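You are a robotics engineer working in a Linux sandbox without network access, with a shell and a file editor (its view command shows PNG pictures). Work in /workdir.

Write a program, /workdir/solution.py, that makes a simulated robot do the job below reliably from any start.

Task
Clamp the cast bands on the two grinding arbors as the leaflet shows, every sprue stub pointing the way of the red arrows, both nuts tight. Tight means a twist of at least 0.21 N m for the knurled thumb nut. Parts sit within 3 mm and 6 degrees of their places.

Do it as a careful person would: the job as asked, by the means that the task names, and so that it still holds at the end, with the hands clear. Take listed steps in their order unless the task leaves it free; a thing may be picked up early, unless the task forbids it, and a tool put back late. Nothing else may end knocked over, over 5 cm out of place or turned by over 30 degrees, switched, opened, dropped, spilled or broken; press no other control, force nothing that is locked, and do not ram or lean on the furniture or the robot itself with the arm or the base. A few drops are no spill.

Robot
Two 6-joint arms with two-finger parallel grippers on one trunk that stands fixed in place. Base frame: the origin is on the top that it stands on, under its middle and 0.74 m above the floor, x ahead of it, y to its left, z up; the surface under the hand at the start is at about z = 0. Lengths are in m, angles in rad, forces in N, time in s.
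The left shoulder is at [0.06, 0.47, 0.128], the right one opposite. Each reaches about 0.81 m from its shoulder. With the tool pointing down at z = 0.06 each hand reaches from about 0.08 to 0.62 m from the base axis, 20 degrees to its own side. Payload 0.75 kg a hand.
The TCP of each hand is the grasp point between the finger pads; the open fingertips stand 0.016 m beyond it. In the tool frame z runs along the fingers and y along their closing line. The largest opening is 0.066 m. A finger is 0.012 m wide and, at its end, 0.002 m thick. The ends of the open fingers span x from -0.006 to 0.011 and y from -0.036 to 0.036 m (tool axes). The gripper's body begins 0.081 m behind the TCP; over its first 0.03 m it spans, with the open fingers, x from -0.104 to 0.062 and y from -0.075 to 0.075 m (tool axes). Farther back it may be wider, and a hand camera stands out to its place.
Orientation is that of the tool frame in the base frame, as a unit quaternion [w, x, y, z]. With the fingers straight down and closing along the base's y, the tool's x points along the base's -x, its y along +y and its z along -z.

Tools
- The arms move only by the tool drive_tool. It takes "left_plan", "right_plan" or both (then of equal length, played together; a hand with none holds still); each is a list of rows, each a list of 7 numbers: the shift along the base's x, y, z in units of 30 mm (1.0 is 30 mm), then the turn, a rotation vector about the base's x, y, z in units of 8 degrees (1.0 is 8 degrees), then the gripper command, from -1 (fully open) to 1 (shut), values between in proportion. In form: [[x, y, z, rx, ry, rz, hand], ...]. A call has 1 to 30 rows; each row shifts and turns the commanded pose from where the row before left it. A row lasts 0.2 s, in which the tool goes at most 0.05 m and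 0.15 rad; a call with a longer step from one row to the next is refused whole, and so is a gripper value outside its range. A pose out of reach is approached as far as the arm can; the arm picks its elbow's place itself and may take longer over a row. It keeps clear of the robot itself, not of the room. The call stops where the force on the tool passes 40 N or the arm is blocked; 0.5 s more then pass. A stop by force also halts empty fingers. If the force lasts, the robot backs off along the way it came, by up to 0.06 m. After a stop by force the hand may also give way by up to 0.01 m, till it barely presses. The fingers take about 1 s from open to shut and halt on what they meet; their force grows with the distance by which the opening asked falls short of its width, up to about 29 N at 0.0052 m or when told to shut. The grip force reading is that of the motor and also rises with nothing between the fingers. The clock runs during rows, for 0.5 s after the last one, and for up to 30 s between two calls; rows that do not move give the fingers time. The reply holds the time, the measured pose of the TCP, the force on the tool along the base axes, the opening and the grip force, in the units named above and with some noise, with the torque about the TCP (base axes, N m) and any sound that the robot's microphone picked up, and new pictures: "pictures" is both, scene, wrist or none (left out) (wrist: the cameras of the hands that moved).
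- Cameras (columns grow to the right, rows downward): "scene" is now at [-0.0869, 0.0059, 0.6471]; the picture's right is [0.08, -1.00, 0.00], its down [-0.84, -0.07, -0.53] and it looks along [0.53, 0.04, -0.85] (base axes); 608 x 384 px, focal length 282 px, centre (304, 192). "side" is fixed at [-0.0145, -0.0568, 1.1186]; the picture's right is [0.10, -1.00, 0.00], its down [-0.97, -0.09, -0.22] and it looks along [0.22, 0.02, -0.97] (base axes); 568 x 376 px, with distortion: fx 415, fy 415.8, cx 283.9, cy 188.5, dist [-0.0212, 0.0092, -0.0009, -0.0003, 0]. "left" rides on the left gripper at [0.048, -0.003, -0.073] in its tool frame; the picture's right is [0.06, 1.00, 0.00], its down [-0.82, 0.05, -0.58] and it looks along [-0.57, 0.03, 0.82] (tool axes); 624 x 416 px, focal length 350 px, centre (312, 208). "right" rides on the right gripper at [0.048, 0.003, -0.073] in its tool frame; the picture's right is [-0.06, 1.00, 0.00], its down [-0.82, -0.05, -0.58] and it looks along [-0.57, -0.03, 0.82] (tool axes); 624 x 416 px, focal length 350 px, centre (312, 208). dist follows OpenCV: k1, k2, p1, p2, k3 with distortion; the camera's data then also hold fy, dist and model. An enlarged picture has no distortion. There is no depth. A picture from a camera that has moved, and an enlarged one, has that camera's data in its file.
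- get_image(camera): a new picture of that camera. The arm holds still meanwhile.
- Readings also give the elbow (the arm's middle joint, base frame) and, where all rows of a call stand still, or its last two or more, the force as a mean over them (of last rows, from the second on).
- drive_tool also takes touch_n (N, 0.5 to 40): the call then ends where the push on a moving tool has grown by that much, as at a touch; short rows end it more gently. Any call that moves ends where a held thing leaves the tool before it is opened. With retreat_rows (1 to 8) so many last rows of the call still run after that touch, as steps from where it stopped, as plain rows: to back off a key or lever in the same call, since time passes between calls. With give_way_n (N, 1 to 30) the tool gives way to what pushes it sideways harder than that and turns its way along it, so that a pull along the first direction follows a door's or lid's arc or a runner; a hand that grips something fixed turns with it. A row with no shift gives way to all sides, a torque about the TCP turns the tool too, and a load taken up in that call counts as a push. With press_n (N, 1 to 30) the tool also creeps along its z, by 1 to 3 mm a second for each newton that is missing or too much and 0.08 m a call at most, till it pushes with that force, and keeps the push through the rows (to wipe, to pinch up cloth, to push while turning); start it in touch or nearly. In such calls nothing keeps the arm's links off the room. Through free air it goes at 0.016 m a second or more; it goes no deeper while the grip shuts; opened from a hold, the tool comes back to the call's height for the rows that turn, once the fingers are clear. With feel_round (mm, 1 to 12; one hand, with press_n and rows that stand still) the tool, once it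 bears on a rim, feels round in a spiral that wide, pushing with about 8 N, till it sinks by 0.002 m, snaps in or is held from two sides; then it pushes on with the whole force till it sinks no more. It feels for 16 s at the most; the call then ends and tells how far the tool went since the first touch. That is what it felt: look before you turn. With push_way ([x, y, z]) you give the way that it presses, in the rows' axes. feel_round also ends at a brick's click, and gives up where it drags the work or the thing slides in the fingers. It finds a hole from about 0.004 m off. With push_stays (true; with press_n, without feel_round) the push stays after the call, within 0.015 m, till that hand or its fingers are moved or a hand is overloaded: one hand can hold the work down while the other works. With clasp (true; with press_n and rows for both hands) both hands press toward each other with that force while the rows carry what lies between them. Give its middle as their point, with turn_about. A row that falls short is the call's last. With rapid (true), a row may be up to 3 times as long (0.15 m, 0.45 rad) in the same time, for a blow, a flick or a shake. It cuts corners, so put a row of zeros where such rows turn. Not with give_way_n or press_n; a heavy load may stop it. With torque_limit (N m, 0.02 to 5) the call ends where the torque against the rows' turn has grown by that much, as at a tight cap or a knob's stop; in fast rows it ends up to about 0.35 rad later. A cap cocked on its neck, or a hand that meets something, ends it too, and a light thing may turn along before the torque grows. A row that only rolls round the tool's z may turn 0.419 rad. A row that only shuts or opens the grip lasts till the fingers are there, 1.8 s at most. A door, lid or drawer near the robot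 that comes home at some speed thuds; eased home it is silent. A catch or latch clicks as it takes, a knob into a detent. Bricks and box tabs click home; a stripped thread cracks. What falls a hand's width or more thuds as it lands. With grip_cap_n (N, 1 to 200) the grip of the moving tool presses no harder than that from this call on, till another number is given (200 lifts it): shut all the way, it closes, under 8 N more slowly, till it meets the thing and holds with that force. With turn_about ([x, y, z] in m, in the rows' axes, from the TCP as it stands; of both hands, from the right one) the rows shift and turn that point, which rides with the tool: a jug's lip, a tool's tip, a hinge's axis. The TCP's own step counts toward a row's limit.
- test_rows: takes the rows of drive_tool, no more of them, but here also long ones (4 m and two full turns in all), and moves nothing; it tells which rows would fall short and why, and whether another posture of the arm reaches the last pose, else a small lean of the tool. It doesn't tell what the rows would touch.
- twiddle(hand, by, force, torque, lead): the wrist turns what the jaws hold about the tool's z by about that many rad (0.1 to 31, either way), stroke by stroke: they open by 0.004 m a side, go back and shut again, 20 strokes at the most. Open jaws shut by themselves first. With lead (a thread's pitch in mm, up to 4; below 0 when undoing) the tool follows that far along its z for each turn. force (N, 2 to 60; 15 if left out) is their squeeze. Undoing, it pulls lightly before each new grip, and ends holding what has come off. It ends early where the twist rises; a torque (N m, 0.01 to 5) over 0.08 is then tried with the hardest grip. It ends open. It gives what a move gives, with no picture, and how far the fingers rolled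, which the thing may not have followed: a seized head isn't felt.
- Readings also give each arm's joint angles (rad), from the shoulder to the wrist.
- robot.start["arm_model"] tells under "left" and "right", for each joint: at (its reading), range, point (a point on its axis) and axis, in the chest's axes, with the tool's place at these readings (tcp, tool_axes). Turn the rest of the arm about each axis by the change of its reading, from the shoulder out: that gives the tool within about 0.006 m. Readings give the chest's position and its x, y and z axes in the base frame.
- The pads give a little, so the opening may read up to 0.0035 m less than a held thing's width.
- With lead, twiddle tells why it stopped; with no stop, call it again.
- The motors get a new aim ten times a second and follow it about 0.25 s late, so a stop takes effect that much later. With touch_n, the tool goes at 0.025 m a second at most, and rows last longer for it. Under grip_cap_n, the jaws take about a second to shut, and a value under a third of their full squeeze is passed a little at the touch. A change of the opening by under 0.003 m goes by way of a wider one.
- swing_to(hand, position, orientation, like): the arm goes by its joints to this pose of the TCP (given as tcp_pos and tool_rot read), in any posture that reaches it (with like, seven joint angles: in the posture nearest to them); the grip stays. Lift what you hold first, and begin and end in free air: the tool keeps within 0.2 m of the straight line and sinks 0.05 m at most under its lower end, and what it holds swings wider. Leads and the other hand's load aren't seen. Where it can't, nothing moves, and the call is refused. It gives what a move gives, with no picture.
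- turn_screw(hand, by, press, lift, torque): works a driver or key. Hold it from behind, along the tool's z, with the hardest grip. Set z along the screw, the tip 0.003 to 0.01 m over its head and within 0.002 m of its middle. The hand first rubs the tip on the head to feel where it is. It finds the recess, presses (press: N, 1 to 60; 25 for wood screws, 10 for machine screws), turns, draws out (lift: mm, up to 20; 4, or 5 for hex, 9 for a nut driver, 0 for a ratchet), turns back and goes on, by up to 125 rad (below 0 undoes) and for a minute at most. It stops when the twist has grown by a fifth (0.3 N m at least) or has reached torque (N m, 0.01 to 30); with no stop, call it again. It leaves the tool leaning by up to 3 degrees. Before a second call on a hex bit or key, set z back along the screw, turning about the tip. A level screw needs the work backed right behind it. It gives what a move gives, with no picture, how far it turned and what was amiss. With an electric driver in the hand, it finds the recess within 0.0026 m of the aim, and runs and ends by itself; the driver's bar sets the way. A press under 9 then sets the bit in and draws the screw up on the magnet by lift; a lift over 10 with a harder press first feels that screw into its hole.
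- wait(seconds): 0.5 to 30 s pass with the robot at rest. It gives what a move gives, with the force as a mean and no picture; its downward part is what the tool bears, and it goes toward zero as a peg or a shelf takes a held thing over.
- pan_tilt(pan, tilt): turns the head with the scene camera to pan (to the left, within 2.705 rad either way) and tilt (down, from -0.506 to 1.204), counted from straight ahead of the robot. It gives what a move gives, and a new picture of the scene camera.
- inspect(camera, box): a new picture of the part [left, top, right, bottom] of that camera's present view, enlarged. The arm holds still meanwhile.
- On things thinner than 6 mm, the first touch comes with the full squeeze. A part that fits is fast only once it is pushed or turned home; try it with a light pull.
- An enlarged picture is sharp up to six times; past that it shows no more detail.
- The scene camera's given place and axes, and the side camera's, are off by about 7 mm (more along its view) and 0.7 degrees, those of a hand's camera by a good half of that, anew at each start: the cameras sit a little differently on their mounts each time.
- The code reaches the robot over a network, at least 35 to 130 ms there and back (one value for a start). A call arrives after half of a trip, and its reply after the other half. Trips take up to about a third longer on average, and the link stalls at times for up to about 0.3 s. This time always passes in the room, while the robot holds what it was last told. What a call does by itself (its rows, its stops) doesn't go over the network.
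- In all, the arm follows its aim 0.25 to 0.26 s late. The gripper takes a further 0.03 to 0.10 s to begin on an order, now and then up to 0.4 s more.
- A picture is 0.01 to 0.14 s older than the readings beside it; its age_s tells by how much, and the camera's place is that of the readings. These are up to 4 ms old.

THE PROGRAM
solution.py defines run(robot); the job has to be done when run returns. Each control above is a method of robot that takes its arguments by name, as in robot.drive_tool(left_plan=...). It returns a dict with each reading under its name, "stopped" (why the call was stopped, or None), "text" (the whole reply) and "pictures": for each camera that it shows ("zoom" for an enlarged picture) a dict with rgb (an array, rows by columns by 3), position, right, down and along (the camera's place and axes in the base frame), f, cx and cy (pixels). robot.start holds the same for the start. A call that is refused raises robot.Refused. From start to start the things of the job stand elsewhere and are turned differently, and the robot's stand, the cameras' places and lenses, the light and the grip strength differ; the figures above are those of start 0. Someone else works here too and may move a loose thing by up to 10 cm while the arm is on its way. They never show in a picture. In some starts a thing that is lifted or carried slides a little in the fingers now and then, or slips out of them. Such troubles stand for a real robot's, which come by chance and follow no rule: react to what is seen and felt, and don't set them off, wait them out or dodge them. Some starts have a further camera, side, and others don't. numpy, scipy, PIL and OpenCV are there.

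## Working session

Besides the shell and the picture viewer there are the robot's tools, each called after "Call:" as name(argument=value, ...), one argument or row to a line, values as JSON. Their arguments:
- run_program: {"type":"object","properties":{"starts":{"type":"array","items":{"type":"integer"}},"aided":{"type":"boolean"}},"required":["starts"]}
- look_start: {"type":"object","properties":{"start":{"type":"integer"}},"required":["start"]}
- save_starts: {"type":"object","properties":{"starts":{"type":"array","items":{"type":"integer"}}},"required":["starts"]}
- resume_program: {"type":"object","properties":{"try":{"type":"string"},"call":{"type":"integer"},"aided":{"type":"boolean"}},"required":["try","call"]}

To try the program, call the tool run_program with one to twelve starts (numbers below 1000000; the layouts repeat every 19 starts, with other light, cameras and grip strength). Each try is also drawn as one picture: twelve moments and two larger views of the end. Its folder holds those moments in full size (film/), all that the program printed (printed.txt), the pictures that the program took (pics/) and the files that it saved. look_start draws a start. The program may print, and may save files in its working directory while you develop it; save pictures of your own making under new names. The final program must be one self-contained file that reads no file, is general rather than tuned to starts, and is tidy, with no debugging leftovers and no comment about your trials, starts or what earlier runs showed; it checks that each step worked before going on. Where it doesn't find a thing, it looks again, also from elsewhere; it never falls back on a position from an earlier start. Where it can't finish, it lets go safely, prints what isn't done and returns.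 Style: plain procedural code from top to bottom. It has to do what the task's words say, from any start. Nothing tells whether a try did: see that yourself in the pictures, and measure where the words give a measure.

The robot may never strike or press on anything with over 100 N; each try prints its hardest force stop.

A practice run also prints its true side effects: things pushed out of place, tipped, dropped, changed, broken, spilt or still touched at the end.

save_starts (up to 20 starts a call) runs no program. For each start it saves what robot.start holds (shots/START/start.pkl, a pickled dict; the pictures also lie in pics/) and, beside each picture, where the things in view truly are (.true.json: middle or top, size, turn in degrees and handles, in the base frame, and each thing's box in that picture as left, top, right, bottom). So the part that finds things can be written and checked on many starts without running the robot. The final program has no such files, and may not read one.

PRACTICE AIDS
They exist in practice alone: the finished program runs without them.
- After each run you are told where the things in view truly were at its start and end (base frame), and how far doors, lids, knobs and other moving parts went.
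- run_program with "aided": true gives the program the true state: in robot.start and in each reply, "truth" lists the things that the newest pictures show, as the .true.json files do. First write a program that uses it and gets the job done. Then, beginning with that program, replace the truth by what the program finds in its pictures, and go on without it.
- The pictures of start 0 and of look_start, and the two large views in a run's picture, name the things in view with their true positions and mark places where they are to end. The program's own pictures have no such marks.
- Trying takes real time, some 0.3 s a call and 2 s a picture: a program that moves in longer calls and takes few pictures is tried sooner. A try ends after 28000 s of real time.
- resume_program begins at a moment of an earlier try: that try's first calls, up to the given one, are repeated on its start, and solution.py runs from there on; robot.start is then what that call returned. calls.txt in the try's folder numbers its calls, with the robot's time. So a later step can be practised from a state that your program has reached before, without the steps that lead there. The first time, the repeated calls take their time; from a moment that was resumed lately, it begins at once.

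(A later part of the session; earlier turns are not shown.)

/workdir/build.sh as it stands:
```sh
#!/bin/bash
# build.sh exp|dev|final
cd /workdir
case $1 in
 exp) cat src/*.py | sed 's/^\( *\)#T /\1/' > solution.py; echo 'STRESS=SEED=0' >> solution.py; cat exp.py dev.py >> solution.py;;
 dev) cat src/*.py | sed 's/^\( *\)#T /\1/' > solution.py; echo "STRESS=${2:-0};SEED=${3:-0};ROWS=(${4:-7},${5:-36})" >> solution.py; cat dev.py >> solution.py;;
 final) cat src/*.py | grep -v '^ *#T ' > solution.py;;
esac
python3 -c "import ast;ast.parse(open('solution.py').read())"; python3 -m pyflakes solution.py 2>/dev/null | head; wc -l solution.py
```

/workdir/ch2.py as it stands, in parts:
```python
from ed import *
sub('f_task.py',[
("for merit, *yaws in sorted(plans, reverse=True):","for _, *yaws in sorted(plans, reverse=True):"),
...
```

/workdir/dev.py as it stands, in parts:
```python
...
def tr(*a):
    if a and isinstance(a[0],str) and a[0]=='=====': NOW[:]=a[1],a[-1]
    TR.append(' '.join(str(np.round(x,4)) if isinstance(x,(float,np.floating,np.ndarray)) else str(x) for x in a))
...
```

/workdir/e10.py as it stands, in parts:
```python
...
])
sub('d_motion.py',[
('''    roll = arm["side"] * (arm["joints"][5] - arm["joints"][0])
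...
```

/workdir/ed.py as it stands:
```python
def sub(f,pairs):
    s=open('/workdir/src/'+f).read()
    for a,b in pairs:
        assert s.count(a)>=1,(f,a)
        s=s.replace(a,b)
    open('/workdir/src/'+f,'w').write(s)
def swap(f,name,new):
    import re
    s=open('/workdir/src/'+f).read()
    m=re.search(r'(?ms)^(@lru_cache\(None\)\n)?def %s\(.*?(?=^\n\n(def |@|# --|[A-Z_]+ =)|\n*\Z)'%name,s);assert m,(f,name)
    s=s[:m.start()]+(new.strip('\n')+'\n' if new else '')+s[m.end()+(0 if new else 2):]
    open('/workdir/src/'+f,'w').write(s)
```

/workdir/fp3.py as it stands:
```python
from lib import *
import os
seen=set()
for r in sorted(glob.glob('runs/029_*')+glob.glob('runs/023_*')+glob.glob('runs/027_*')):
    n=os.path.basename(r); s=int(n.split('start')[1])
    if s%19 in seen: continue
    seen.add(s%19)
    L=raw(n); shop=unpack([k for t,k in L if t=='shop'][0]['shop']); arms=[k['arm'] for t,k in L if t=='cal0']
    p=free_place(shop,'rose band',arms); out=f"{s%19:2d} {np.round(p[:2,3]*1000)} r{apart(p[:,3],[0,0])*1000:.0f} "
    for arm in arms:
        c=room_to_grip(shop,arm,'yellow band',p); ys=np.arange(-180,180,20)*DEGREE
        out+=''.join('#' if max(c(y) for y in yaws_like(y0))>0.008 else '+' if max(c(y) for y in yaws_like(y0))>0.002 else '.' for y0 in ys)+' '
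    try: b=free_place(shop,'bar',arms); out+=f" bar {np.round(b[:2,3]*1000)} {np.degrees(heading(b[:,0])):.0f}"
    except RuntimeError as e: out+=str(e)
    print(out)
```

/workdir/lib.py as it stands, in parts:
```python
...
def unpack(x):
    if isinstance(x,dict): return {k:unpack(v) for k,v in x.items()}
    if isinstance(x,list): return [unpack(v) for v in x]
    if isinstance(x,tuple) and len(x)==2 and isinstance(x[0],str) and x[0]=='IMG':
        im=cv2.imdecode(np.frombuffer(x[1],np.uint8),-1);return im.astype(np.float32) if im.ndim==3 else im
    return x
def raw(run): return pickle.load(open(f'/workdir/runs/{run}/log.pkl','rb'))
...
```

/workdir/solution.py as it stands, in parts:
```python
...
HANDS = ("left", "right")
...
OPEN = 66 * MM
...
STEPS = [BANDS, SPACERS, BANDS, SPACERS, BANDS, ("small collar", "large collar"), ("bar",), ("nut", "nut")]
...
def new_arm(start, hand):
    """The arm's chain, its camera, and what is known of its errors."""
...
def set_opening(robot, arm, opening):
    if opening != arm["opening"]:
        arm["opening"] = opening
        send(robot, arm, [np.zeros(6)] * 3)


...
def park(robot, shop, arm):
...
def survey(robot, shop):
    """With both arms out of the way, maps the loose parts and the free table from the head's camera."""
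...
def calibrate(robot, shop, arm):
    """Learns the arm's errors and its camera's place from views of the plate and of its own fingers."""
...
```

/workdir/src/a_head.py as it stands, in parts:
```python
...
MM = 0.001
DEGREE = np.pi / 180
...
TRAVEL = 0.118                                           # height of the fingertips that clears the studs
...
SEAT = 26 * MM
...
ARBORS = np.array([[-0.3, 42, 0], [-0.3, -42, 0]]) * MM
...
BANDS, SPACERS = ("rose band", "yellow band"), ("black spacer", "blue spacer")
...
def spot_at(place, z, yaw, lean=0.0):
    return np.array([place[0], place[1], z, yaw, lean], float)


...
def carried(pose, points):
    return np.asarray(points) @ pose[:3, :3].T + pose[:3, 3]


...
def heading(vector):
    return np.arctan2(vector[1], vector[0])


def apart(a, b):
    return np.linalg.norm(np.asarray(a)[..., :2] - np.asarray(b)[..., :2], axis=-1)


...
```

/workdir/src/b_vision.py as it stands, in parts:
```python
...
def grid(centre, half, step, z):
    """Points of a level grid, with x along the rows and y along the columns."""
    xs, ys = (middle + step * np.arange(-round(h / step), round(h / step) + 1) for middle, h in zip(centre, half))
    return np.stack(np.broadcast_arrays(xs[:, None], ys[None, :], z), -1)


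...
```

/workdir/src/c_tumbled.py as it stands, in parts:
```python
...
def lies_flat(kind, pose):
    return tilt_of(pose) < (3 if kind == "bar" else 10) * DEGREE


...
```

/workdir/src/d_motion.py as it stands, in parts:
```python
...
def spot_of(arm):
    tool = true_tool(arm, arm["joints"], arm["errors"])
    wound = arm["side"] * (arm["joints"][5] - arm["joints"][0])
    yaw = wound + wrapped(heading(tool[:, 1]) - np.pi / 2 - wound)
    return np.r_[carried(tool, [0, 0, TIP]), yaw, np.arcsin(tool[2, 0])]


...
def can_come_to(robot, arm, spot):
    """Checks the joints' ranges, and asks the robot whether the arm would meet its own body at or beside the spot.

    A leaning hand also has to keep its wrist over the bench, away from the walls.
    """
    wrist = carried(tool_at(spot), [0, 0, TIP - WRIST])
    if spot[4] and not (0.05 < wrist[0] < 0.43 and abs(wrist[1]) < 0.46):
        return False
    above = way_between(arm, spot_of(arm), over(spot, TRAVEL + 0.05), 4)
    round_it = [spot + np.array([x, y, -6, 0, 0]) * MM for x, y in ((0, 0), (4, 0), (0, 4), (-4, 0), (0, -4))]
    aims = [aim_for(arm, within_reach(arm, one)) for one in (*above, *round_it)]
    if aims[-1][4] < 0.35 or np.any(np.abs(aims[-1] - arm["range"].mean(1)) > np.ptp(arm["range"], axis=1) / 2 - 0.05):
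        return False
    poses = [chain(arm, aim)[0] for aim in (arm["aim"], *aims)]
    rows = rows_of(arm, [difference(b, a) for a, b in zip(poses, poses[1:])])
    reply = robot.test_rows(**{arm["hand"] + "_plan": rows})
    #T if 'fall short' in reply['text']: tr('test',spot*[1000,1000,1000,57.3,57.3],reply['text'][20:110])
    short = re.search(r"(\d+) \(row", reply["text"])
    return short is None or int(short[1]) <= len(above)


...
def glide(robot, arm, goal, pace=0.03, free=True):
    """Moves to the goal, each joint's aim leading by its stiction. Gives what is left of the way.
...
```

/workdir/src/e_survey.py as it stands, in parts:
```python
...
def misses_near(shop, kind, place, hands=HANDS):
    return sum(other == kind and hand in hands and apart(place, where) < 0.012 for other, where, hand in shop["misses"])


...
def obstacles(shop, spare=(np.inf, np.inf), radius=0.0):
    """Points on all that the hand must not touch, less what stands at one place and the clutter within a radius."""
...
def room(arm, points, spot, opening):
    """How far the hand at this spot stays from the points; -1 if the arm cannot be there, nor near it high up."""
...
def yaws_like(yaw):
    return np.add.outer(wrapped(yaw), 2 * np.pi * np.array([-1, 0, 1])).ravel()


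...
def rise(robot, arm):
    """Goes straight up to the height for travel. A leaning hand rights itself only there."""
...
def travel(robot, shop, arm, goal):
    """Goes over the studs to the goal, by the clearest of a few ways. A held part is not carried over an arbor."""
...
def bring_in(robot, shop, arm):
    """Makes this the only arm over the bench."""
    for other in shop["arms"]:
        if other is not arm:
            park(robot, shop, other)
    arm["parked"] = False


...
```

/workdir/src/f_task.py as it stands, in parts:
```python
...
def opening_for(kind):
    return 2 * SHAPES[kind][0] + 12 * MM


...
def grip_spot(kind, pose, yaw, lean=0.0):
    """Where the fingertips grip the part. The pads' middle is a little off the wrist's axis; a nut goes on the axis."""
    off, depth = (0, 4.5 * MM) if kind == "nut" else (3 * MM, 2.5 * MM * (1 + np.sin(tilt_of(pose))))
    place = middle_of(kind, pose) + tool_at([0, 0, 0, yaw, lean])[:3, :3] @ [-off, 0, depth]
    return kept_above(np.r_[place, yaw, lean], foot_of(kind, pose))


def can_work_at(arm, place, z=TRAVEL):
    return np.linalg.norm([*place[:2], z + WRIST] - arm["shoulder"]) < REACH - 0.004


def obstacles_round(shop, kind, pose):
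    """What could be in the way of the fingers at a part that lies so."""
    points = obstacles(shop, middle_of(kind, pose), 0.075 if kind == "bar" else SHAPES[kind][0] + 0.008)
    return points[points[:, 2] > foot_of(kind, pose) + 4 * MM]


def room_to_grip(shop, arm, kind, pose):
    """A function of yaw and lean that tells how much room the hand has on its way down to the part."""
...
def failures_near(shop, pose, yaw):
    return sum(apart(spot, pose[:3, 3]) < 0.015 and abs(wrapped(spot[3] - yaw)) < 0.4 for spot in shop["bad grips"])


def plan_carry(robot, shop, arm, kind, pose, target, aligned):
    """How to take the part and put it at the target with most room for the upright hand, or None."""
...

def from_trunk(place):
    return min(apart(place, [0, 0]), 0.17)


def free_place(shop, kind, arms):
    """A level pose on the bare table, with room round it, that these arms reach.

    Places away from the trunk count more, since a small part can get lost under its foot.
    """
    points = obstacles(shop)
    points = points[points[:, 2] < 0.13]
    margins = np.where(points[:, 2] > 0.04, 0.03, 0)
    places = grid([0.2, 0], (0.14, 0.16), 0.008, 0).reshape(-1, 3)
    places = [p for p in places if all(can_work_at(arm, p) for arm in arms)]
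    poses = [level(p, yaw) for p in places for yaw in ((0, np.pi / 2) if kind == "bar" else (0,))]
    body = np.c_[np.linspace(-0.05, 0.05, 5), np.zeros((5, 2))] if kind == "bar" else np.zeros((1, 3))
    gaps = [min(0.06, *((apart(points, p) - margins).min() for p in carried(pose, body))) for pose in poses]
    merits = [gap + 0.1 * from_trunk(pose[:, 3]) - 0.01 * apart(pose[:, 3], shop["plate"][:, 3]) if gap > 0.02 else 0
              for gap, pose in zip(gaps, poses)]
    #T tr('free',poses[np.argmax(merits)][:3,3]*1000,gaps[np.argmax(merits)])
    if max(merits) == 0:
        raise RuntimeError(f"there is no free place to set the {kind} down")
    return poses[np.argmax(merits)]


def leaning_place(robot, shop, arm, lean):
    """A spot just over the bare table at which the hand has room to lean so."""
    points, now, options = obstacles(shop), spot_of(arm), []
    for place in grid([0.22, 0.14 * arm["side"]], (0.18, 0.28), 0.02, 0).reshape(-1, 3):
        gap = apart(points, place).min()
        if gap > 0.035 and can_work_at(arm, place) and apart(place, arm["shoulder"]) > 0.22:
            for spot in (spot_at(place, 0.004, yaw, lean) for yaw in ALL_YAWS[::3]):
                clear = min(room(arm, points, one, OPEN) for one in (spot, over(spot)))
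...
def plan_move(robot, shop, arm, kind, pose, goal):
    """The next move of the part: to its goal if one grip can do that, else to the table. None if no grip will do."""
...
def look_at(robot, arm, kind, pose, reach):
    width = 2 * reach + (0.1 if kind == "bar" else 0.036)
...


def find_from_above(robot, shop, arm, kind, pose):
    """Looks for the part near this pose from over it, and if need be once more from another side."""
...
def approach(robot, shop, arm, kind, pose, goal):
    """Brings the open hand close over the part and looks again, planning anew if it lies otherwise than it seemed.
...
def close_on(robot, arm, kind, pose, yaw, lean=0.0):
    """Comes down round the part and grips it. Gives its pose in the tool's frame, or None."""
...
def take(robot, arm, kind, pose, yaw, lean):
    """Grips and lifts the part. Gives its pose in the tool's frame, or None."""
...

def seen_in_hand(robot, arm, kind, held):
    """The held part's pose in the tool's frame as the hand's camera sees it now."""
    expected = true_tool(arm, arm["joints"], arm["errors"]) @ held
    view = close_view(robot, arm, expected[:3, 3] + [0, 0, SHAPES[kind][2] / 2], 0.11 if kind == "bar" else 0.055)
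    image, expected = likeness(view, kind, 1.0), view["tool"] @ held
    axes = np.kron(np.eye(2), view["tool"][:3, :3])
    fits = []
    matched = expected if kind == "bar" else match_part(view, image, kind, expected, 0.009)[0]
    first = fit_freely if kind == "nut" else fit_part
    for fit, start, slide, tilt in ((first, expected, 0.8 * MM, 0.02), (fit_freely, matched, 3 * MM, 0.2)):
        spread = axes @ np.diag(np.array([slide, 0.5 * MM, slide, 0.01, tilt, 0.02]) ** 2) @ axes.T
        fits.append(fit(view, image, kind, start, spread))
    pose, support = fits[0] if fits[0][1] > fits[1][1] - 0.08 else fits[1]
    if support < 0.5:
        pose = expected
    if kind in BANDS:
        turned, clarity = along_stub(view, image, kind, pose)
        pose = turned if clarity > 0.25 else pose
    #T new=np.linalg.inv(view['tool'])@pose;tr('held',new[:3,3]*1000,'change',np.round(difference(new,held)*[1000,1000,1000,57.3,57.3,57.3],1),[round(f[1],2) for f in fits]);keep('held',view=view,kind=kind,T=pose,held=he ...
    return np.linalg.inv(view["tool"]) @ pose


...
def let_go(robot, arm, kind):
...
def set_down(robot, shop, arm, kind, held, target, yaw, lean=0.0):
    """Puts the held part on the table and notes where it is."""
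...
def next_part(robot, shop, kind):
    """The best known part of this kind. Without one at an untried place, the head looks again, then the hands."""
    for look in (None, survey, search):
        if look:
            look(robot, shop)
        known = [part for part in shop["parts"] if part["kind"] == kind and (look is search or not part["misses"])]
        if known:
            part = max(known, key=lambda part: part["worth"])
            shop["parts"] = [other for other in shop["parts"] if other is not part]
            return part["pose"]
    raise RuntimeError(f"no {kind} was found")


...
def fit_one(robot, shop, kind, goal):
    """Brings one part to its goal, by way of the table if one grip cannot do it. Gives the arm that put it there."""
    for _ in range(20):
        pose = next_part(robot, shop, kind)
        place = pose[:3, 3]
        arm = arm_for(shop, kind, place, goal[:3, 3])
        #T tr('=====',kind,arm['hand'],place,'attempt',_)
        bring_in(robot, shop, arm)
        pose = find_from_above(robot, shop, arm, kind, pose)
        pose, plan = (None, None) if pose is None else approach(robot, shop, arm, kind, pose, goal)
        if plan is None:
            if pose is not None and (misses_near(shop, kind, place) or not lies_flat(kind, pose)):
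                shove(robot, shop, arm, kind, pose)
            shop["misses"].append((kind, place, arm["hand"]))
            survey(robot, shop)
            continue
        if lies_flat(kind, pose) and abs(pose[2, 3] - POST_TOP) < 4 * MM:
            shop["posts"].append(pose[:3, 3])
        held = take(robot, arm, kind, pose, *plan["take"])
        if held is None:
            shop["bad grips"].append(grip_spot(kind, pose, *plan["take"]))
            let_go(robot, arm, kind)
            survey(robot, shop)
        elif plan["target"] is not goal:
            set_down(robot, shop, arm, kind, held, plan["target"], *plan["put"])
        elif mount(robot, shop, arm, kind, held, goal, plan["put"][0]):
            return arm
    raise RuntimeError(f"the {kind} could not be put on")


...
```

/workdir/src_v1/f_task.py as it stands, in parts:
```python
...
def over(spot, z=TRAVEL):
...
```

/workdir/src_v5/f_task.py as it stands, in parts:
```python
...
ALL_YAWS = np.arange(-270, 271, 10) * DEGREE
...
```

```bash
cd /workdir; cat dev.py; sed -n 1,60p exp.py; cat mkexp.py | head -30
```

```text
# ---- development wrapper
import pickle, traceback, time as _time
np.set_printoptions(precision=4, suppress=True, linewidth=200)
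LOG=[];TR=[]
NOW=['',0]
def tr(*a):
    if a and isinstance(a[0],str) and a[0]=='=====': NOW[:]=a[1],a[-1]
    TR.append(' '.join(str(np.round(x,4)) if isinstance(x,(float,np.floating,np.ndarray)) else str(x) for x in a))
def keep(tag,**k):
    LOG.append((tag,pack(k)))
def pack(x):
    if isinstance(x,dict): return {k:pack(v) for k,v in x.items()}
    if isinstance(x,list): return [pack(v) for v in x]
    if isinstance(x,np.ndarray) and x.ndim==2 and x.shape[1]==3 and len(x)>1000: return x.astype(np.float32)
    if isinstance(x,np.ndarray) and x.ndim>1 and min(x.shape[:2])>300:
        if x.ndim==2: return ('IMG',cv2.imencode('.png',x.astype(np.uint8))[1].tobytes())
        return ('IMG',cv2.imencode('.jpg',np.clip(x+0.5*(x.dtype!=np.uint8),0,255).astype(np.uint8),[1,93,cv2.IMWRITE_JPEG_SAMPLING_FACTOR,cv2.IMWRITE_JPEG_SAMPLING_FACTOR_444])[1].tobytes())
    return x
class Rec:
    def __init__(s,r): s.r=r; s.start=r.start; s.Refused=r.Refused; s.n=0; s.last={}; s.count=None; s.armed=False; s.rng=np.random.default_rng(int(r.start['left_tcp_pos'][0]*1e4)+SEED)
    def drive(s,k):
        h='left' if 'left_plan' in k else 'right';plan=k[h+'_plan']
        if plan[0][6]<1: s.count=None;s.armed=False
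        elif not s.armed and sum(r[2] for r in plan)>0.3 and s.last.get(h+'_finger_gap',0)>0.017:
            s.armed=True;p=STRESS*(0.4 if NOW[1]>0 else 2 if NOW[0] in('nut','bar','small collar','large collar') else 1)
            s.count=int(s.rng.integers(*ROWS)) if s.rng.random()<p else None
        if s.count is None or s.count>len(plan):
            if s.count is not None: s.count-=len(plan)
            return s.r.drive_tool(**k)
        r=s.r.drive_tool(**{h+'_plan':plan[:s.count]});s.rest=len(plan)-s.count;s.count=None
        g=1-2*(r[h+'_finger_gap']+0.01)/OPEN
        s.r.drive_tool(**{h+'_plan':[[0]*6+[g]]*3});r=s.r.drive_tool(**{h+'_plan':[[0]*6+[1]]*3})
        tr('DROPPED',NOW[0],np.round(np.array(r[h+'_tcp_pos'])*1000));print('drop',NOW[0],np.round(np.array(r[h+'_tcp_pos'])*1000))
        return dict(r,stopped='test drop')
    def __getattr__(s,name):
        def f(**k):
            try: r=s.drive(k) if name=='drive_tool' and STRESS else getattr(s.r,name)(**k)
            except s.Refused as e: tr('REFUSED',name,e); raise
            s.n+=1; s.last=r
            if 'time_s' in r and name!='get_image':
                h=k.get('hand') or ('left' if 'left_plan' in k else 'right')
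                extra=[l for l in r['text'].split('\n') if not l.startswith(('left','right','chest','head','time','stop'))]
                tr('  #%d %.1f'%(s.n,r['time_s']),name[:5],h[0],'F',r[h+'_contact_force'],'T',r[h+'_ft_torque'][2],'gap',r[h+'_finger_gap'],r[h+'_grip_force'],r['stopped'] or '',*extra)
            return r
        return f
_glide=glide
def glide(robot,arm,goal,*a,**k):
    l=_glide(robot,arm,goal,*a,**k); TR[-1 if TR[-1].startswith('  #') else -2]+=' | to %s left %s'%(np.round(goal*[1000,1000,1000,57.3,57.3],1),np.round(l*[1000,1000,1000,57.3,57.3],1)); return l
_send=send
def send(robot,arm,steps,**o):
    aim=arm['aim'];r=_send(robot,arm,steps,**o)
    if r['stopped']=='test drop':
        arm['aim']=joints_for(arm,nudged(chain(arm,aim)[0],-np.sum(steps[len(steps)-robot.rest:]+[np.zeros(6)],0)),aim,np.zeros(16))
    return r
_run=run
def run(robot):
    t=_time.process_time()
    try: _run(Rec(robot))
    except Exception: s=traceback.format_exc(); tr(s); print(s[-600:])
    tr('cpu',_time.process_time()-t)
    pickle.dump(LOG,open('log.pkl','wb')); open('trace.txt','w').write('\n'.join(TR)+'\n')
def true_of(robot,cam,kind,place):
    r=robot.get_image(camera=cam);return [t for t in r['truth'] if all(w in t['name'] for w in kind.split()) and 'centre' in t]
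def run(robot):
    shop = dict(arms=[new_arm(robot.start, hand) for hand in HANDS], needed=[kind for step in STEPS for kind in step], misses=[])
    shop["bad grips"] = []
    rng=np.random.default_rng(int(robot.start['left_tcp_pos'][0]*1e4))
    survey(robot,shop)
    for arm in shop["arms"]:
        bring_in(robot, shop, arm); calibrate(robot, shop, arm)
    parts=sorted(shop['parts'],key=lambda p:(p['kind'] not in('nut','small collar','large collar','bar'),rng.random()))[:11]
    parts.sort(key=lambda p:p['pose'][1,3])
    for part in parts:
      try:
        kind=part['kind'];shop['parts']=[p for p in shop['parts'] if p is not part];place=part['pose'][:3,3]
        arm=max(shop['arms'],key=lambda a:-apart(a['shoulder'],place));tr('=====',kind,arm['hand'])
        bring_in(robot,shop,arm)
        pose=find_from_above(robot,shop,arm,kind,part['pose'])
        if pose is None: continue
        before=true_of(robot,arm['hand'],kind,place);t0=min(before,key=lambda t:apart(t['centre'],pose[:3,3]));off=carried(pose,[0,0,SHAPES[kind][2]/2])-t0['centre']
        yaws=plan_grip(robot,shop,arm,kind,pose,pose,True)
        if yaws is None: continue
        held=take(robot,shop,arm,kind,pose,yaws[0])
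        if held is not None:
            s=spot_of(arm);s[4]=rng.uniform(-0.6,0.6) if kind=='nut' or 'collar' in kind else rng.uniform(-0.3,0.3)
            if room(arm,obstacles(shop),s,0.03)>0.015: glide(robot,arm,s)
        let_go(robot,arm,kind);glide(robot,arm,spot_at(spot_of(arm),TRAVEL,spot_of(arm)[3]))
        after=true_of(robot,'scene',kind,place)+true_of(robot,arm['hand'],kind,place)
        others=[t for t in before if t is not t0]
        after=[t for t in after if all(apart(t['centre'],o['centre'])>0.004 for o in others)]
        t1=min(after,key=lambda t:apart(t['centre'],t0['centre']));c=np.array(t1['centre'])+off
        tr('DROP',kind,t0['centre'],t1['centre'],t1['tilt'],t1['foot_top_z'])
        points=obstacles(shop,c,0.02);yaws=ALL_YAWS
        for k in range(2):
            yaw=best_yaw(arm,points[points[:,2]>0.04],np.r_[c[:2],0.04],opening_for(kind),yaws,spot_of(arm)[3]);yaws=yaws[np.abs(wrapped(yaws-yaw))>1.2]
            s=spot_at(c+rng.normal(0,0.004,3),TRAVEL,yaw)
            if room(arm,points,s,arm['opening'])<0.005: continue
            travel(robot,shop,arm,s)
            keep('tumbled',view=close_view(robot,arm,c,0.156 if kind=='bar' else 0.092),kind=kind,c=c,t=t1,far=True)
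            s=spot_at(c,max(0.042,t1['foot_top_z'][1]+0.016),yaw)
            if k==1 and room(arm,points,s,arm['opening'])>0.005:
                glide(robot,arm,s,0.02);keep('tumbled',view=close_view(robot,arm,c,0.118 if kind=='bar' else 0.054),kind=kind,c=c,t=t1,far=False);rise(robot,arm)
        shop['parts'].append(dict(kind=kind,pose=level([*c[:2],t1['foot_top_z'][0]]),score=1,worth=1))
      except Exception: tr(traceback.format_exc());let_go(robot,arm,kind)
    survey(robot,shop)
    keep('truth',t=robot.get_image(camera='scene')['truth'],off=off)
    for arm in shop['arms']:
        bring_in(robot,shop,arm);pts=obstacles(shop)
        for place,yaw in (([0.36,0.42*arm['side']],0),([0.36,0.42*arm['side']],1.57),([0.25,0.2*arm['side']],0.5),([0.25,0.2*arm['side']],-2*arm['side'])):
            for lean in (0,0.6,-0.7,0):
                s=spot_at(place,0.125,yaw,lean);q=aim_for(arm,s)
                if room(arm,pts,s,0.04)>0.02 and (q>arm['range'][:,0]+0.05).all() and (q<arm['range'][:,1]-0.05).all():
                    tr('LEAN',s,q);travel(robot,shop,arm,s);glide(robot,arm,s+[0,0,0.02,0,0]);glide(robot,arm,s)
# mkexp.py RUN index : builds solution.py from src + exp.py with the saved state embedded
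import sys,pickle,base64,zlib,re,glob
from lib import raw,unpack
import numpy as np
S=[k for t,k in raw(sys.argv[1]) if t=='state'];print([k['n'] for k in S])
st=unpack(S[int(sys.argv[2])])
for a in st['shop']['arms']+[st['arm']]: a['lens']=dict(a['lens'],rgb=np.zeros(a['lens']['rgb'].shape[:2],bool))
print('state at call',st['n'])
src=''.join(open(f).read() for f in sorted(glob.glob('src/*.py')));src=re.sub(r'(?m)^( *)#T ',r'\1',src)
src+='\nimport pickle,base64,zlib\nSTATE=pickle.loads(zlib.decompress(base64.b64decode(%r)))\n'%base64.b64encode(zlib.compress(pickle.dumps(st)))
open('solution.py','w').write(src+'STRESS=SEED=0\n'+open('exp.py').read()+open('dev.py').read())
```

```bash
cd /workdir; cp -r src src_v7; cat > ch3.py <<'E'
from ed import *
swap('f_task.py','from_trunk','''
def from_trunk(place):
    return min(apart(place, [0, 0]), 0.19)


def freedom_at(arm, points, kind, pose):
    """From 0 to 1, the share of the yaws at which the hand has room to grip a part that lies so."""
    yaws = yaws_like(heading(pose[:, 0]) + np.array([0, np.pi])) if kind == "bar" else ALL_YAWS[::2]
    rooms = np.array([room(arm, points, grip_spot(kind, pose, yaw), opening_for(kind)) for yaw in yaws])
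    return np.clip(rooms / 0.01, 0, 1).sum() / max(1, (rooms >= 0).sum())
''')
swap('f_task.py','free_place','''
def free_place(shop, kind, arms):
    """A level pose on the bare table, with room round it, that these arms reach.

    Places away from the trunk count more, since a small part can get lost under its foot.
    """
    points, options = obstacles(shop), []
    low = points[points[:, 2] < 0.13]
    body = np.c_[np.linspace(-0.05, 0.05, 5), np.zeros((5, 2))] if kind == "bar" else np.zeros((1, 3))
    for place in grid([0.2, 0], (0.14, 0.16), 0.008, 0).reshape(-1, 3):
        stretch = max(0, *(apart(place, arm["shoulder"]) - 0.55 for arm in arms))
        if all(can_work_at(arm, place, 0.05) for arm in arms):
            for pose in (level(place, yaw) for yaw in ((0, np.pi / 2) if kind == "bar" else (np.pi,))):
                gap = min(0.06, *(apart(low, point).min() for point in carried(pose, body)))
                if gap > 0.025:
                    worth = from_trunk(place) + 0.3 * gap - 0.3 * stretch - 0.02 * apart(place, shop["plate"][:3, 3])
                    options.append((worth, pose))
    best, best_merit = None, 0
    for worth, pose in sorted(options, key=lambda option: -option[0]):
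        if worth > best_merit:
            merit = worth * min(1, freedom_at(arms[0], points, kind, pose) / 0.6)
            if merit > best_merit:
                best, best_merit = pose, merit
    if best is None:
        raise RuntimeError(f"there is no free place to set the {kind} down")
    #T tr('free',best[:3,3]*1000,best_merit)
    return best
''')
E
python3 ch3.py; grep -n "def from_trunk" -A48 src/f_task.py | head -60; sed -i 's/^    p=free_place/    import time;t=time.time();p=free_place/; s/ r{apart(p\[:,3\],\[0,0\])\*1000:.0f} "/ r{apart(p[:,3],[0,0])*1000:.0f} {time.time()-t:.1f}s "/' fp3.py; python3 fp3.py
```

```text
71:def from_trunk(place):
72-    return min(apart(place, [0, 0]), 0.19)
73-
74-
75-def freedom_at(arm, points, kind, pose):
76-    """From 0 to 1, the share of the yaws at which the hand has room to grip a part that lies so."""
77-    yaws = yaws_like(heading(pose[:, 0]) + np.array([0, np.pi])) if kind == "bar" else ALL_YAWS[::2]
78-    rooms = np.array([room(arm, points, grip_spot(kind, pose, yaw), opening_for(kind)) for yaw in yaws])
79-    return np.clip(rooms / 0.01, 0, 1).sum() / max(1, (rooms >= 0).sum())
80-
81-
82-def free_place(shop, kind, arms):
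83-    """A level pose on the bare table, with room round it, that these arms reach.
84-
85-    Places away from the trunk count more, since a small part can get lost under its foot.
86-    """
87-    points, options = obstacles(shop), []
88-    low = points[points[:, 2] < 0.13]
89-    body = np.c_[np.linspace(-0.05, 0.05, 5), np.zeros((5, 2))] if kind == "bar" else np.zeros((1, 3))
90-    for place in grid([0.2, 0], (0.14, 0.16), 0.008, 0).reshape(-1, 3):
91-        stretch = max(0, *(apart(place, arm["shoulder"]) - 0.55 for arm in arms))
92-        if all(can_work_at(arm, place, 0.05) for arm in arms):
93-            for pose in (level(place, yaw) for yaw in ((0, np.pi / 2) if kind == "bar" else (np.pi,))):
94-                gap = min(0.06, *(apart(low, point).min() for point in carried(pose, body)))
95-                if gap > 0.025:
96-                    worth = from_trunk(place) + 0.3 * gap - 0.3 * stretch - 0.02 * apart(place, shop["plate"][:3, 3])
97-                    options.append((worth, pose))
98-    best, best_merit = None, 0
99-    for worth, pose in sorted(options, key=lambda option: -option[0]):
100-        if worth > best_merit:
101-            merit = worth * min(1, freedom_at(arms[0], points, kind, pose) / 0.6)
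102-            if merit > best_merit:
103-                best, best_merit = pose, merit
104-    if best is None:
105-        raise RuntimeError(f"there is no free place to set the {kind} down")
106-    #T tr('free',best[:3,3]*1000,best_merit)
107-    return best
108-
109-
110-def leaning_place(robot, shop, arm, lean):
111-    """A spot just over the bare table at which the hand has room to lean so."""
112-    points, now, options = obstacles(shop), spot_of(arm), []
113-    for place in grid([0.22, 0.14 * arm["side"]], (0.18, 0.28), 0.02, 0).reshape(-1, 3):
114-        gap = apart(points, place).min()
115-        if gap > 0.035 and can_work_at(arm, place) and apart(place, arm["shoulder"]) > 0.22:
116-            for spot in (spot_at(place, 0.004, yaw, lean) for yaw in ALL_YAWS[::3]):
117-                clear = min(room(arm, points, one, OPEN) for one in (spot, over(spot)))
118-                effort = apart(place, now) + apart(place, shop["plate"][:3, 3]) + 0.05 * abs(spot[3] - now[3])
119-                if clear > 8 * MM:
 3 [152. -88.] r176 0.4s #####++.##...+.++# ####.++.##...++++#  bar [160. -88.] 90
 5 [176.  72.] r190 0.3s #######..#####.### ####.##..#########  bar [192.  72.] 90
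 6 [344.  24.] r345 0.4s ...#####++#+##+... ....####++#+##+#..  bar [160.  88.] 90
 7 [168. -88.] r190 0.4s ######+#...###.+## ####.#+#...####+##  bar [168. -88.] 90
 9 [240. -72.] r251 0.7s .#.+.++.+##.+..+.. .#...++.+##.+..+..  bar [ 88. -88.] 90
10 [176.  72.] r190 0.3s #######+..+###.### ####.##+..+#######  bar [176.  72.] 90
11 [176. -72.] r190 0.3s ######+#...++#.### ####.#+#...++#####  bar [152. -88.] 0
13 [176.  72.] r190 0.3s ######+..#####.### ####.#+..#########  bar [176. -72.] 90
 0 [320. -16.] r320 0.3s .##############... .##.############..  bar [344.  -8.] 0
 1 [176. -72.] r190 0.3s ###+++.#...+.+.+## ###+.+.#...+.+++##  bar [176. -72.] 90
 2 [176.  72.] r190 0.3s #######.....##.### ####.##.....######  bar [176.  72.] 90
 4 [176.  72.] r190 0.4s ##++++...##+++.+## ##++.+...##+++++##  bar [168.  88.] 90
 8 [136. -96.] r166 0.3s ######+++#...#.++# ####.#+++#...##++#  bar [136. -96.] 90
12 [240.  72.] r251 0.8s #...#++++######.++ #....++++######+++  bar [96. 80.] 0
14 [328.   8.] r328 0.3s #######.....###.## ###.###.....######  bar [336.   8.] 90
15 [264. -40.] r267 0.4s ..#.#+++####+++.+. ..#.#+++####+++++.  bar [264. -48.] 90
16 [264. -40.] r267 0.3s ...###++++#####... ....##++++#####+..  bar [296. -48.] 0
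17 [168. -88.] r190 0.3s ######+#+..###.+## ####.#+#+..####+##  bar [168. -88.] 90
18 [208. -56.] r215 0.4s .#############.#.. .##..#########+#..  bar [248. -48.] 0
```

```bash
cd /workdir; cat > ch4.py <<'E'
from ed import *
sub('f_task.py',[("return min(apart(place, [0, 0]), 0.19)","return min(apart(place, [0, 0]), 0.175)"),
("pose) / 0.6)","pose) / 0.75)"),("+ 0.3 * gap - 0.3 * stretch","+ 0.5 * gap - 0.3 * stretch")])
E
python3 ch4.py; python3 fp3.py
```

```text
 3 [136. -96.] r166 0.3s ##########..+#.### ####.#####..+#####  bar [144. -88.] 90
 5 [168.  64.] r180 0.2s #######..#####.### ####.##..#########  bar [152.  88.] 0
 6 [160.  72.] r175 0.3s ###+####..+#+#.### ###+.###..+#+#####  bar [160.  72.] 90
 7 [160. -72.] r175 0.2s ########...###.### ####.###...#######  bar [160. -72.] 90
 9 [ 80. -96.] r125 0.9s #######+##...#.... ####.##+##...#+...  bar [ 80. -96.] 90
10 [168.  56.] r177 0.3s ########...###.### ####.###...#######  bar [168.  56.] 90
11 [168. -80.] r186 0.3s ########...###.### ####.###...#######  bar [144. -88.] 0
13 [168. -64.] r180 0.3s ########...+##.### ####.###...+######  bar [160. -72.] 90
 0 [320. -16.] r320 0.3s .##############... .##.############..  bar [160. -72.] 0
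 1 [160. -72.] r175 0.3s ########...###.### ####.###...#######  bar [160. -72.] 90
 2 [168.  64.] r180 0.3s #######.....##.### ####.##.....######  bar [168.  64.] 90
 4 [160.  72.] r175 0.2s #######..#####.### ####.##..#########  bar [160.  72.] 90
 8 [128. -96.] r160 0.3s ##########...#.### ####.#####...#####  bar [136. -96.] 90
12 [240.  72.] r251 1.0s #...#++++######.++ #....++++######+++  bar [96. 80.] 0
14 [312.  24.] r313 0.5s #######+...+###.## ###.###+...+######  bar [336.   8.] 90
15 [264. -56.] r270 0.4s .####+########+... .##.#+########+#..  bar [264. -48.] 90
16 [280. -48.] r284 1.4s ..+###+++++####... ..+.##+++++#####..  bar [ 80. -96.] 90
17 [160. -72.] r175 0.3s ########...###.### ####.###...#######  bar [160. -72.] 90
18 [216. -64.] r225 0.4s .#############.#.. .##.############..  bar [280. -32.] 90
```

```bash
cd /workdir; cat > fp5.py <<'E'
import lib
from lib import *
import os
class R:
    def test_rows(s,**k): return dict(text='ok')
seen=set()
for r in sorted(glob.glob('runs/029_*')+glob.glob('runs/023_*')+glob.glob('runs/027_*')):
    n=os.path.basename(r); s=int(n.split('start')[1])
    if s%19 in seen: continue
    seen.add(s%19)
    L=raw(n); shop=unpack([k for t,k in L if t=='shop'][0]['shop']); arms=shop['arms']=[k['arm'] for t,k in L if t=='cal0']
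    p=free_place(shop,'rose band',arms); out=f"{s%19:2d} {np.round(p[:2,3]*1000)} "
    for arm,kind,arbor in zip(arms,BANDS,ARBORS):
        goal=shop['plate']@level(arbor+[0,0,SEAT],np.pi)
        if all(can_work_at(a,goal[:3,3]) for a in arms): out+='(both reach)             '; continue
        for h in np.arange(0,360,15)*DEGREE:
            pose=level(p[:3,3],h); plan=plan_carry(R(),shop,arm,kind,pose,goal,True)
            c=room_to_grip(shop,arm,kind,pose)(plan['take'][0]) if plan else 0
            out+='#' if c>0.008 else '+' if c>0.002 else '.'
        out+=' '
    print(out,flush=True)
E
timeout 570 python3 fp5.py
```

```text
 3 [136. -96.] ######################## (both reach)             
 5 [168.  64.] (both reach)             ######################## 
 6 [160.  72.] ######################## (both reach)             
 7 [160. -72.] (both reach)             ######################## 
 9 [ 80. -96.] (both reach)             (both reach)             
10 [168.  56.] ######################## (both reach)             
11 [168. -80.] (both reach)             ######################## 
13 [168. -64.] (both reach)             ######################## 
 0 [320. -16.] ######################## (both reach)             
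 1 [160. -72.] (both reach)             ######################## 
 2 [168.  64.] ######################## (both reach)             
 4 [160.  72.] (both reach)             ######################## 
 8 [128. -96.] (both reach)             (both reach)             
12 [240.  72.] (both reach)             ######################## 
14 [312.  24.] (both reach)             (both reach)             
15 [264. -56.] (both reach)             (both reach)             
16 [280. -48.] (both reach)             ###########+############ 
17 [160. -72.] (both reach)             ######################## 
18 [216. -64.] (both reach)             (both reach)             
```

```bash
cd /workdir; sed -i "/both reach/d; s/    if s%19 in seen: continue/    if s%19 in seen or s%19 not in (8,9,12,14,15,16,18): continue/" fp5.py; timeout 500 python3 fp5.py
cat > ch5.py <<'E'
from ed import *
sub('f_task.py',[('''def seen_in_hand(robot''','''def ways_from_trunk(shop, arm, kind, pose):
    """Grips of a hand that leans away from the trunk, each with the spot that it can slide out to. Best first."""
    points, options = obstacles_round(shop, kind, pose), []
    for yaw, lean in product(ALL_YAWS, (0.4, 0.55)):
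        grip = grip_spot(kind, pose, yaw, lean)
        end = grip + 0.06 * np.array([np.cos(yaw), np.sin(yaw), 0, 0, 0])
        if apart(end, [0, 0]) > 0.105 and end[0] > -0.06:
            spots = grip, over(grip, 0.04), (grip + end) / 2, end, over(end, TRAVEL - MM), over(end)
            clear = min(room(arm, points, spot, opening_for(kind)) for spot in spots)
            if clear > 0.5 * MM:
                merit = min(clear, 0.012) + 0.1 * min(apart(points, end).min(), 0.05) - 0.005 * lean
                options.append((merit - 0.004 * failures_near(shop, pose, yaw), grip, end))
    return [ends for _, *ends in sorted(options, key=lambda option: -option[0])]


def draw_from_trunk(robot, shop, kind, pose):
    """Slides a part out from beside the trunk, where an upright hand has no room."""
    arm = min(shop["arms"], key=lambda arm: apart(arm["shoulder"], pose[:3, 3]))
    bring_in(robot, shop, arm)
    for grip, end in ways_from_trunk(shop, arm, kind, pose):
        if can_come_to(robot, arm, end):
            #T tr('DRAW',grip*[1000,1000,1000,57.3,57.3],end*[1000,1000,1000,57.3,57.3])
            rise(robot, arm)
            arm["opening"] = opening_for(kind)
            travel(robot, shop, arm, over(end))
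            for spot in (over(end, TRAVEL - MM), over(end, 0.04), over(grip, 0.04)):
                glide(robot, arm, spot, 0.015)
            pose = look_at(robot, arm, kind, pose, 0.016)
            if pose is not None and room(arm, obstacles_round(shop, kind, pose), grip_spot(kind, pose, *grip[3:]),
                                         arm["opening"]) > 0:
                close_on(robot, arm, kind, pose, *grip[3:])
            glide(robot, arm, over(end, spot_of(arm)[2] + 1.5 * MM), 0.005, free=False)
            let_go(robot, arm, kind)
            shop["bad grips"].append(grip)
            return


def seen_in_hand(robot'''),
('''            if pose is not None and (misses_near(shop, kind, place) or not lies_flat(kind, pose)):
''','''            if apart(place, [0, 0]) < 0.1 and kind != "bar":
                draw_from_trunk(robot, shop, kind, level([*place[:2], 0]))
            elif pose is not None and (misses_near(shop, kind, place) or not lies_flat(kind, pose)):
'''),
('''f"no {kind} was found"''','''f"no {kind} was found that a hand can get at"''')])
sub('d_motion.py',[('''    if spot[4] and not (0.05 < wrist[0] < 0.43 and abs(wrist[1]) < 0.46):
''','''    beside_trunk = 0.08 < wrist[1] * arm["side"] < 0.27
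    if spot[4] and not (wrist[0] < 0.43 and abs(wrist[1]) < 0.46 and (wrist[0] > 0.05 or beside_trunk)):
''')])
E
python3 ch5.py
cat > fp6.py <<'E'
from lib import *
import os
class R:
    def test_rows(s,**k): return dict(text='ok')
for n in ('027_start50','029_start56','029_start65','029_start58','029_start54'):
    L=raw(n); shop=unpack([k for t,k in L if t=='shop'][0]['shop']); arms=shop['arms']=[k['arm'] for t,k in L if t=='cal0']
    print(n,np.round(shop['plate'][:2,3]*1000))
    for r in (0.062,0.068,0.08,0.095):
        out=f'  r{r*1000:.0f} '
        for az in np.arange(-150,151,30)*DEGREE:
            pose=level([r*np.cos(az),r*np.sin(az),0]);arm=min(arms,key=lambda a:apart(a['shoulder'],pose[:3,3]))
            w=[e for e in ways_from_trunk(shop,arm,'yellow band',pose)][:6]
            w=[e for e in w if can_come_to(R(),arm,e[1])]
            pts=obstacles(shop);up=max(room(arm,pts,spot_at(pose[:,3],TRAVEL,y),0.037) for y in ALL_YAWS)>0.003 and plan_move(R(),shop,arm,'yellow band',pose,shop['plate']@level(ARBORS[1]+[0,0,SEAT],np.pi)) is not None
            out+=(f"{np.degrees(w[0][0][3]):5.0f}/{w[0][0][4]:.2f}" if w else '    -     ')+('U' if up else ' ')
        print(out,flush=True)
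E
timeout 300 python3 fp6.py
```

```text
 9 [ 80. -96.] ######################## ######################## 
 8 [128. -96.] ######################## ######################## 
12 [240.  72.] ######################## ######################## 
14 [312.  24.] ######################## ######################## 
15 [264. -56.] ######################## ######################## 
16 [280. -48.] ######################## ###########+############ 
18 [216. -64.] ######################## ######################## 
027_start50 [171. -36.]
  r62     -        250/0.40   260/0.40   -70/0.40     -          -          -     U   60/0.40  -260/0.40  -250/0.55     -      
  r68     -        250/0.40   260/0.40   -70/0.40     -          -         50/0.40U   60/0.40U -260/0.40  -250/0.55     -      
  r80     -        260/0.40   -70/0.40U  -70/0.40U    -          -     U   70/0.40U -250/0.55U -260/0.40U -260/0.40     -      
  r95     -        -60/0.40   -70/0.40U  250/0.40U    -          -     U -250/0.40U -250/0.40U -260/0.40U -260/0.40     -      
029_start56 [116.  14.]
  r62     -        250/0.40   260/0.40   -70/0.40     -          -          -          -       -260/0.40  -250/0.55     -      
  r68     -        250/0.40   260/0.40     -          -          -          -          -       -260/0.40  -250/0.40     -      
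  r80     -        260/0.40   240/0.40U  240/0.40U    -          -          -       -240/0.40U -260/0.40U -270/0.40     -      
  r95     -        260/0.40   210/0.40U  220/0.40U    -          -          -       -220/0.40U -260/0.40U -270/0.40     -      
029_start65 [226.  14.]
  r62     -        260/0.40   240/0.40     -        -40/0.55     -         40/0.40    60/0.40  -250/0.55  -250/0.55     -      
  r68     -        260/0.40   220/0.40     -        -40/0.40U    -     U   40/0.40U   60/0.40  -250/0.55  -250/0.55     -      
  r80     -        270/0.40   210/0.55U    -        -40/0.40U    -     U   50/0.40U   40/0.40U -250/0.40U -260/0.40     -      
  r95     -        260/0.40   200/0.55U    -     U  -50/0.40U  -60/0.40U   60/0.40U -250/0.40U -250/0.40U -260/0.40     -      
029_start58 [267. -56.]
  r62     -          -          -          -          -         20/0.40U   30/0.40U   70/0.40  -260/0.40  -260/0.40     -      
  r68     -          -          -          -          -     U   20/0.40U   30/0.40U   70/0.40U -260/0.40  -260/0.40     -      
  r80     -        260/0.40   260/0.40   -60/0.40U  -40/0.40U   30/0.40U   10/0.40U -260/0.40U -260/0.40U -270/0.40     -      
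  r95     -        -60/0.40   250/0.40U  -70/0.40U  -60/0.40U  -50/0.40U -250/0.40U -250/0.40U -260/0.40U   50/0.40     -      
029_start54 [172. -34.]
  r62     -        250/0.55   260/0.40   -70/0.40     -          -          -          -       -260/0.40  -250/0.55     -      
  r68     -        250/0.55   260/0.40   -70/0.40     -     U    -          -     U    -       -250/0.40  -250/0.55     -      
  r80     -        260/0.40   230/0.40U  -70/0.40U    -     U    -     U    -     U    -     U -240/0.40U -270/0.40     -      
  r95     -        -50/0.40   -60/0.40U  -70/0.40U  250/0.40U    -     U    -     U    -     U -240/0.40U -270/0.40     -      
```

```bash
cd /workdir; cp exp.py exp_old.py; cat > exp.py <<'E'
_job=run
def plant(robot,shop,kind,near,rng):
    arm=min(shop['arms'],key=lambda a:apart(a['shoulder'],near))
    parts=[p for p in shop['parts'] if p['kind']==kind and can_work_at(arm,p['pose'][:3,3]) and apart(p['pose'][:3,3],[0,0])>0.1]
    if not parts: return
    part=parts[0];shop['parts']=[p for p in shop['parts'] if p is not part]
    bring_in(robot,shop,arm);tr('=====',kind,'PLANT',near,0)
    way=next((w for w in ways_from_trunk(shop,arm,kind,level(near)) if can_come_to(robot,arm,w[1])),None)
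    if way is None: shop['parts'].append(part);return
    grip,end=way;stop=level(near+(end-grip)[:3],rng.uniform(0,6.28))
    pose=find_from_above(robot,shop,arm,kind,part['pose'])
    pose,plan=approach(robot,shop,arm,kind,pose,stop)
    held=take(robot,arm,kind,pose,*plan['take'])
    if held is None: let_go(robot,arm,kind);return
    set_down(robot,shop,arm,kind,held,plan['target'],*plan['put'])
    if plan['target'] is not stop: return
    shop['parts'].pop()
    travel(robot,shop,arm,over(end));glide(robot,arm,over(end,TRAVEL-MM));glide(robot,arm,over(end,0.04),0.015)
    pose=look_at(robot,arm,kind,stop,0.012)
    if pose is not None:
        close_on(robot,arm,kind,pose,*grip[3:])
        glide(robot,arm,over(grip,spot_of(arm)[2]+1.5*MM),0.005,free=False);set_opening(robot,arm,opening_for(kind))
        glide(robot,arm,over(grip,0.04),0.01);glide(robot,arm,over(end,0.04),0.015)
        shop['parts'].append(dict(kind=kind,pose=level(near),score=1,worth=1,misses=0));print('planted',kind,np.round(near[:2]*1000))
    rise(robot,arm)
def run(robot):
    shop={"arms":[new_arm(robot.start,hand) for hand in HANDS],"needed":[kind for step in STEPS for kind in step],"misses":[],"bad grips":[],"posts":[]}
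    rng=np.random.default_rng(int(robot.start['left_tcp_pos'][0]*1e4))
    survey(robot,shop)
    for arm in shop["arms"]:
        bring_in(robot,shop,arm);calibrate(robot,shop,arm)
    for side,kinds in ((1,['rose band','yellow band','black spacer','small collar','nut']),(-1,['yellow band','rose band','blue spacer','large collar','nut'])):
        az,r=side*rng.uniform(60,125)*DEGREE,rng.uniform(0.067,0.078)
        try: plant(robot,shop,str(rng.choice(kinds)),r*np.array([np.cos(az),np.sin(az),0]),rng)
        except Exception: tr(traceback.format_exc())
    for arm in shop['arms']:
        park(robot,shop,arm);set_opening(robot,arm,OPEN)
    tr('===== JOB','',0)
    _job(robot)
E
sed -i "s/echo 'STRESS=SEED=0' >> solution.py/echo 'STRESS=SEED=0;ROWS=(7,36)' >> solution.py/" build.sh; ./build.sh exp; grep -n "def draw_from_trunk" -A26 src/f_task.py
```

```text
2037 solution.py
308:def draw_from_trunk(robot, shop, kind, pose):
309-    """Slides a part out from beside the trunk, where an upright hand has no room."""
310-    arm = min(shop["arms"], key=lambda arm: apart(arm["shoulder"], pose[:3, 3]))
311-    bring_in(robot, shop, arm)
312-    for grip, end in ways_from_trunk(shop, arm, kind, pose):
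313-        if can_come_to(robot, arm, end):
314-            #T tr('DRAW',grip*[1000,1000,1000,57.3,57.3],end*[1000,1000,1000,57.3,57.3])
315-            rise(robot, arm)
316-            arm["opening"] = opening_for(kind)
317-            travel(robot, shop, arm, over(end))
318-            for spot in (over(end, TRAVEL - MM), over(end, 0.04), over(grip, 0.04)):
319-                glide(robot, arm, spot, 0.015)
320-            pose = look_at(robot, arm, kind, pose, 0.016)
321-            if pose is not None and room(arm, obstacles_round(shop, kind, pose), grip_spot(kind, pose, *grip[3:]),
322-                                         arm["opening"]) > 0:
323-                close_on(robot, arm, kind, pose, *grip[3:])
324-            glide(robot, arm, over(end, spot_of(arm)[2] + 1.5 * MM), 0.005, free=False)
325-            let_go(robot, arm, kind)
326-            shop["bad grips"].append(grip)
327-            return
328-
329-
330-def seen_in_hand(robot, arm, kind, held):
331-    """The held part's pose in the tool's frame as the hand's camera sees it now."""
332-    expected = true_tool(arm, arm["joints"], arm["errors"]) @ held
333-    view = close_view(robot, arm, expected[:3, 3] + [0, 0, SHAPES[kind][2] / 2], 0.11 if kind == "bar" else 0.055)
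334-    image, expected = likeness(view, kind, 1.0), view["tool"] @ held
```

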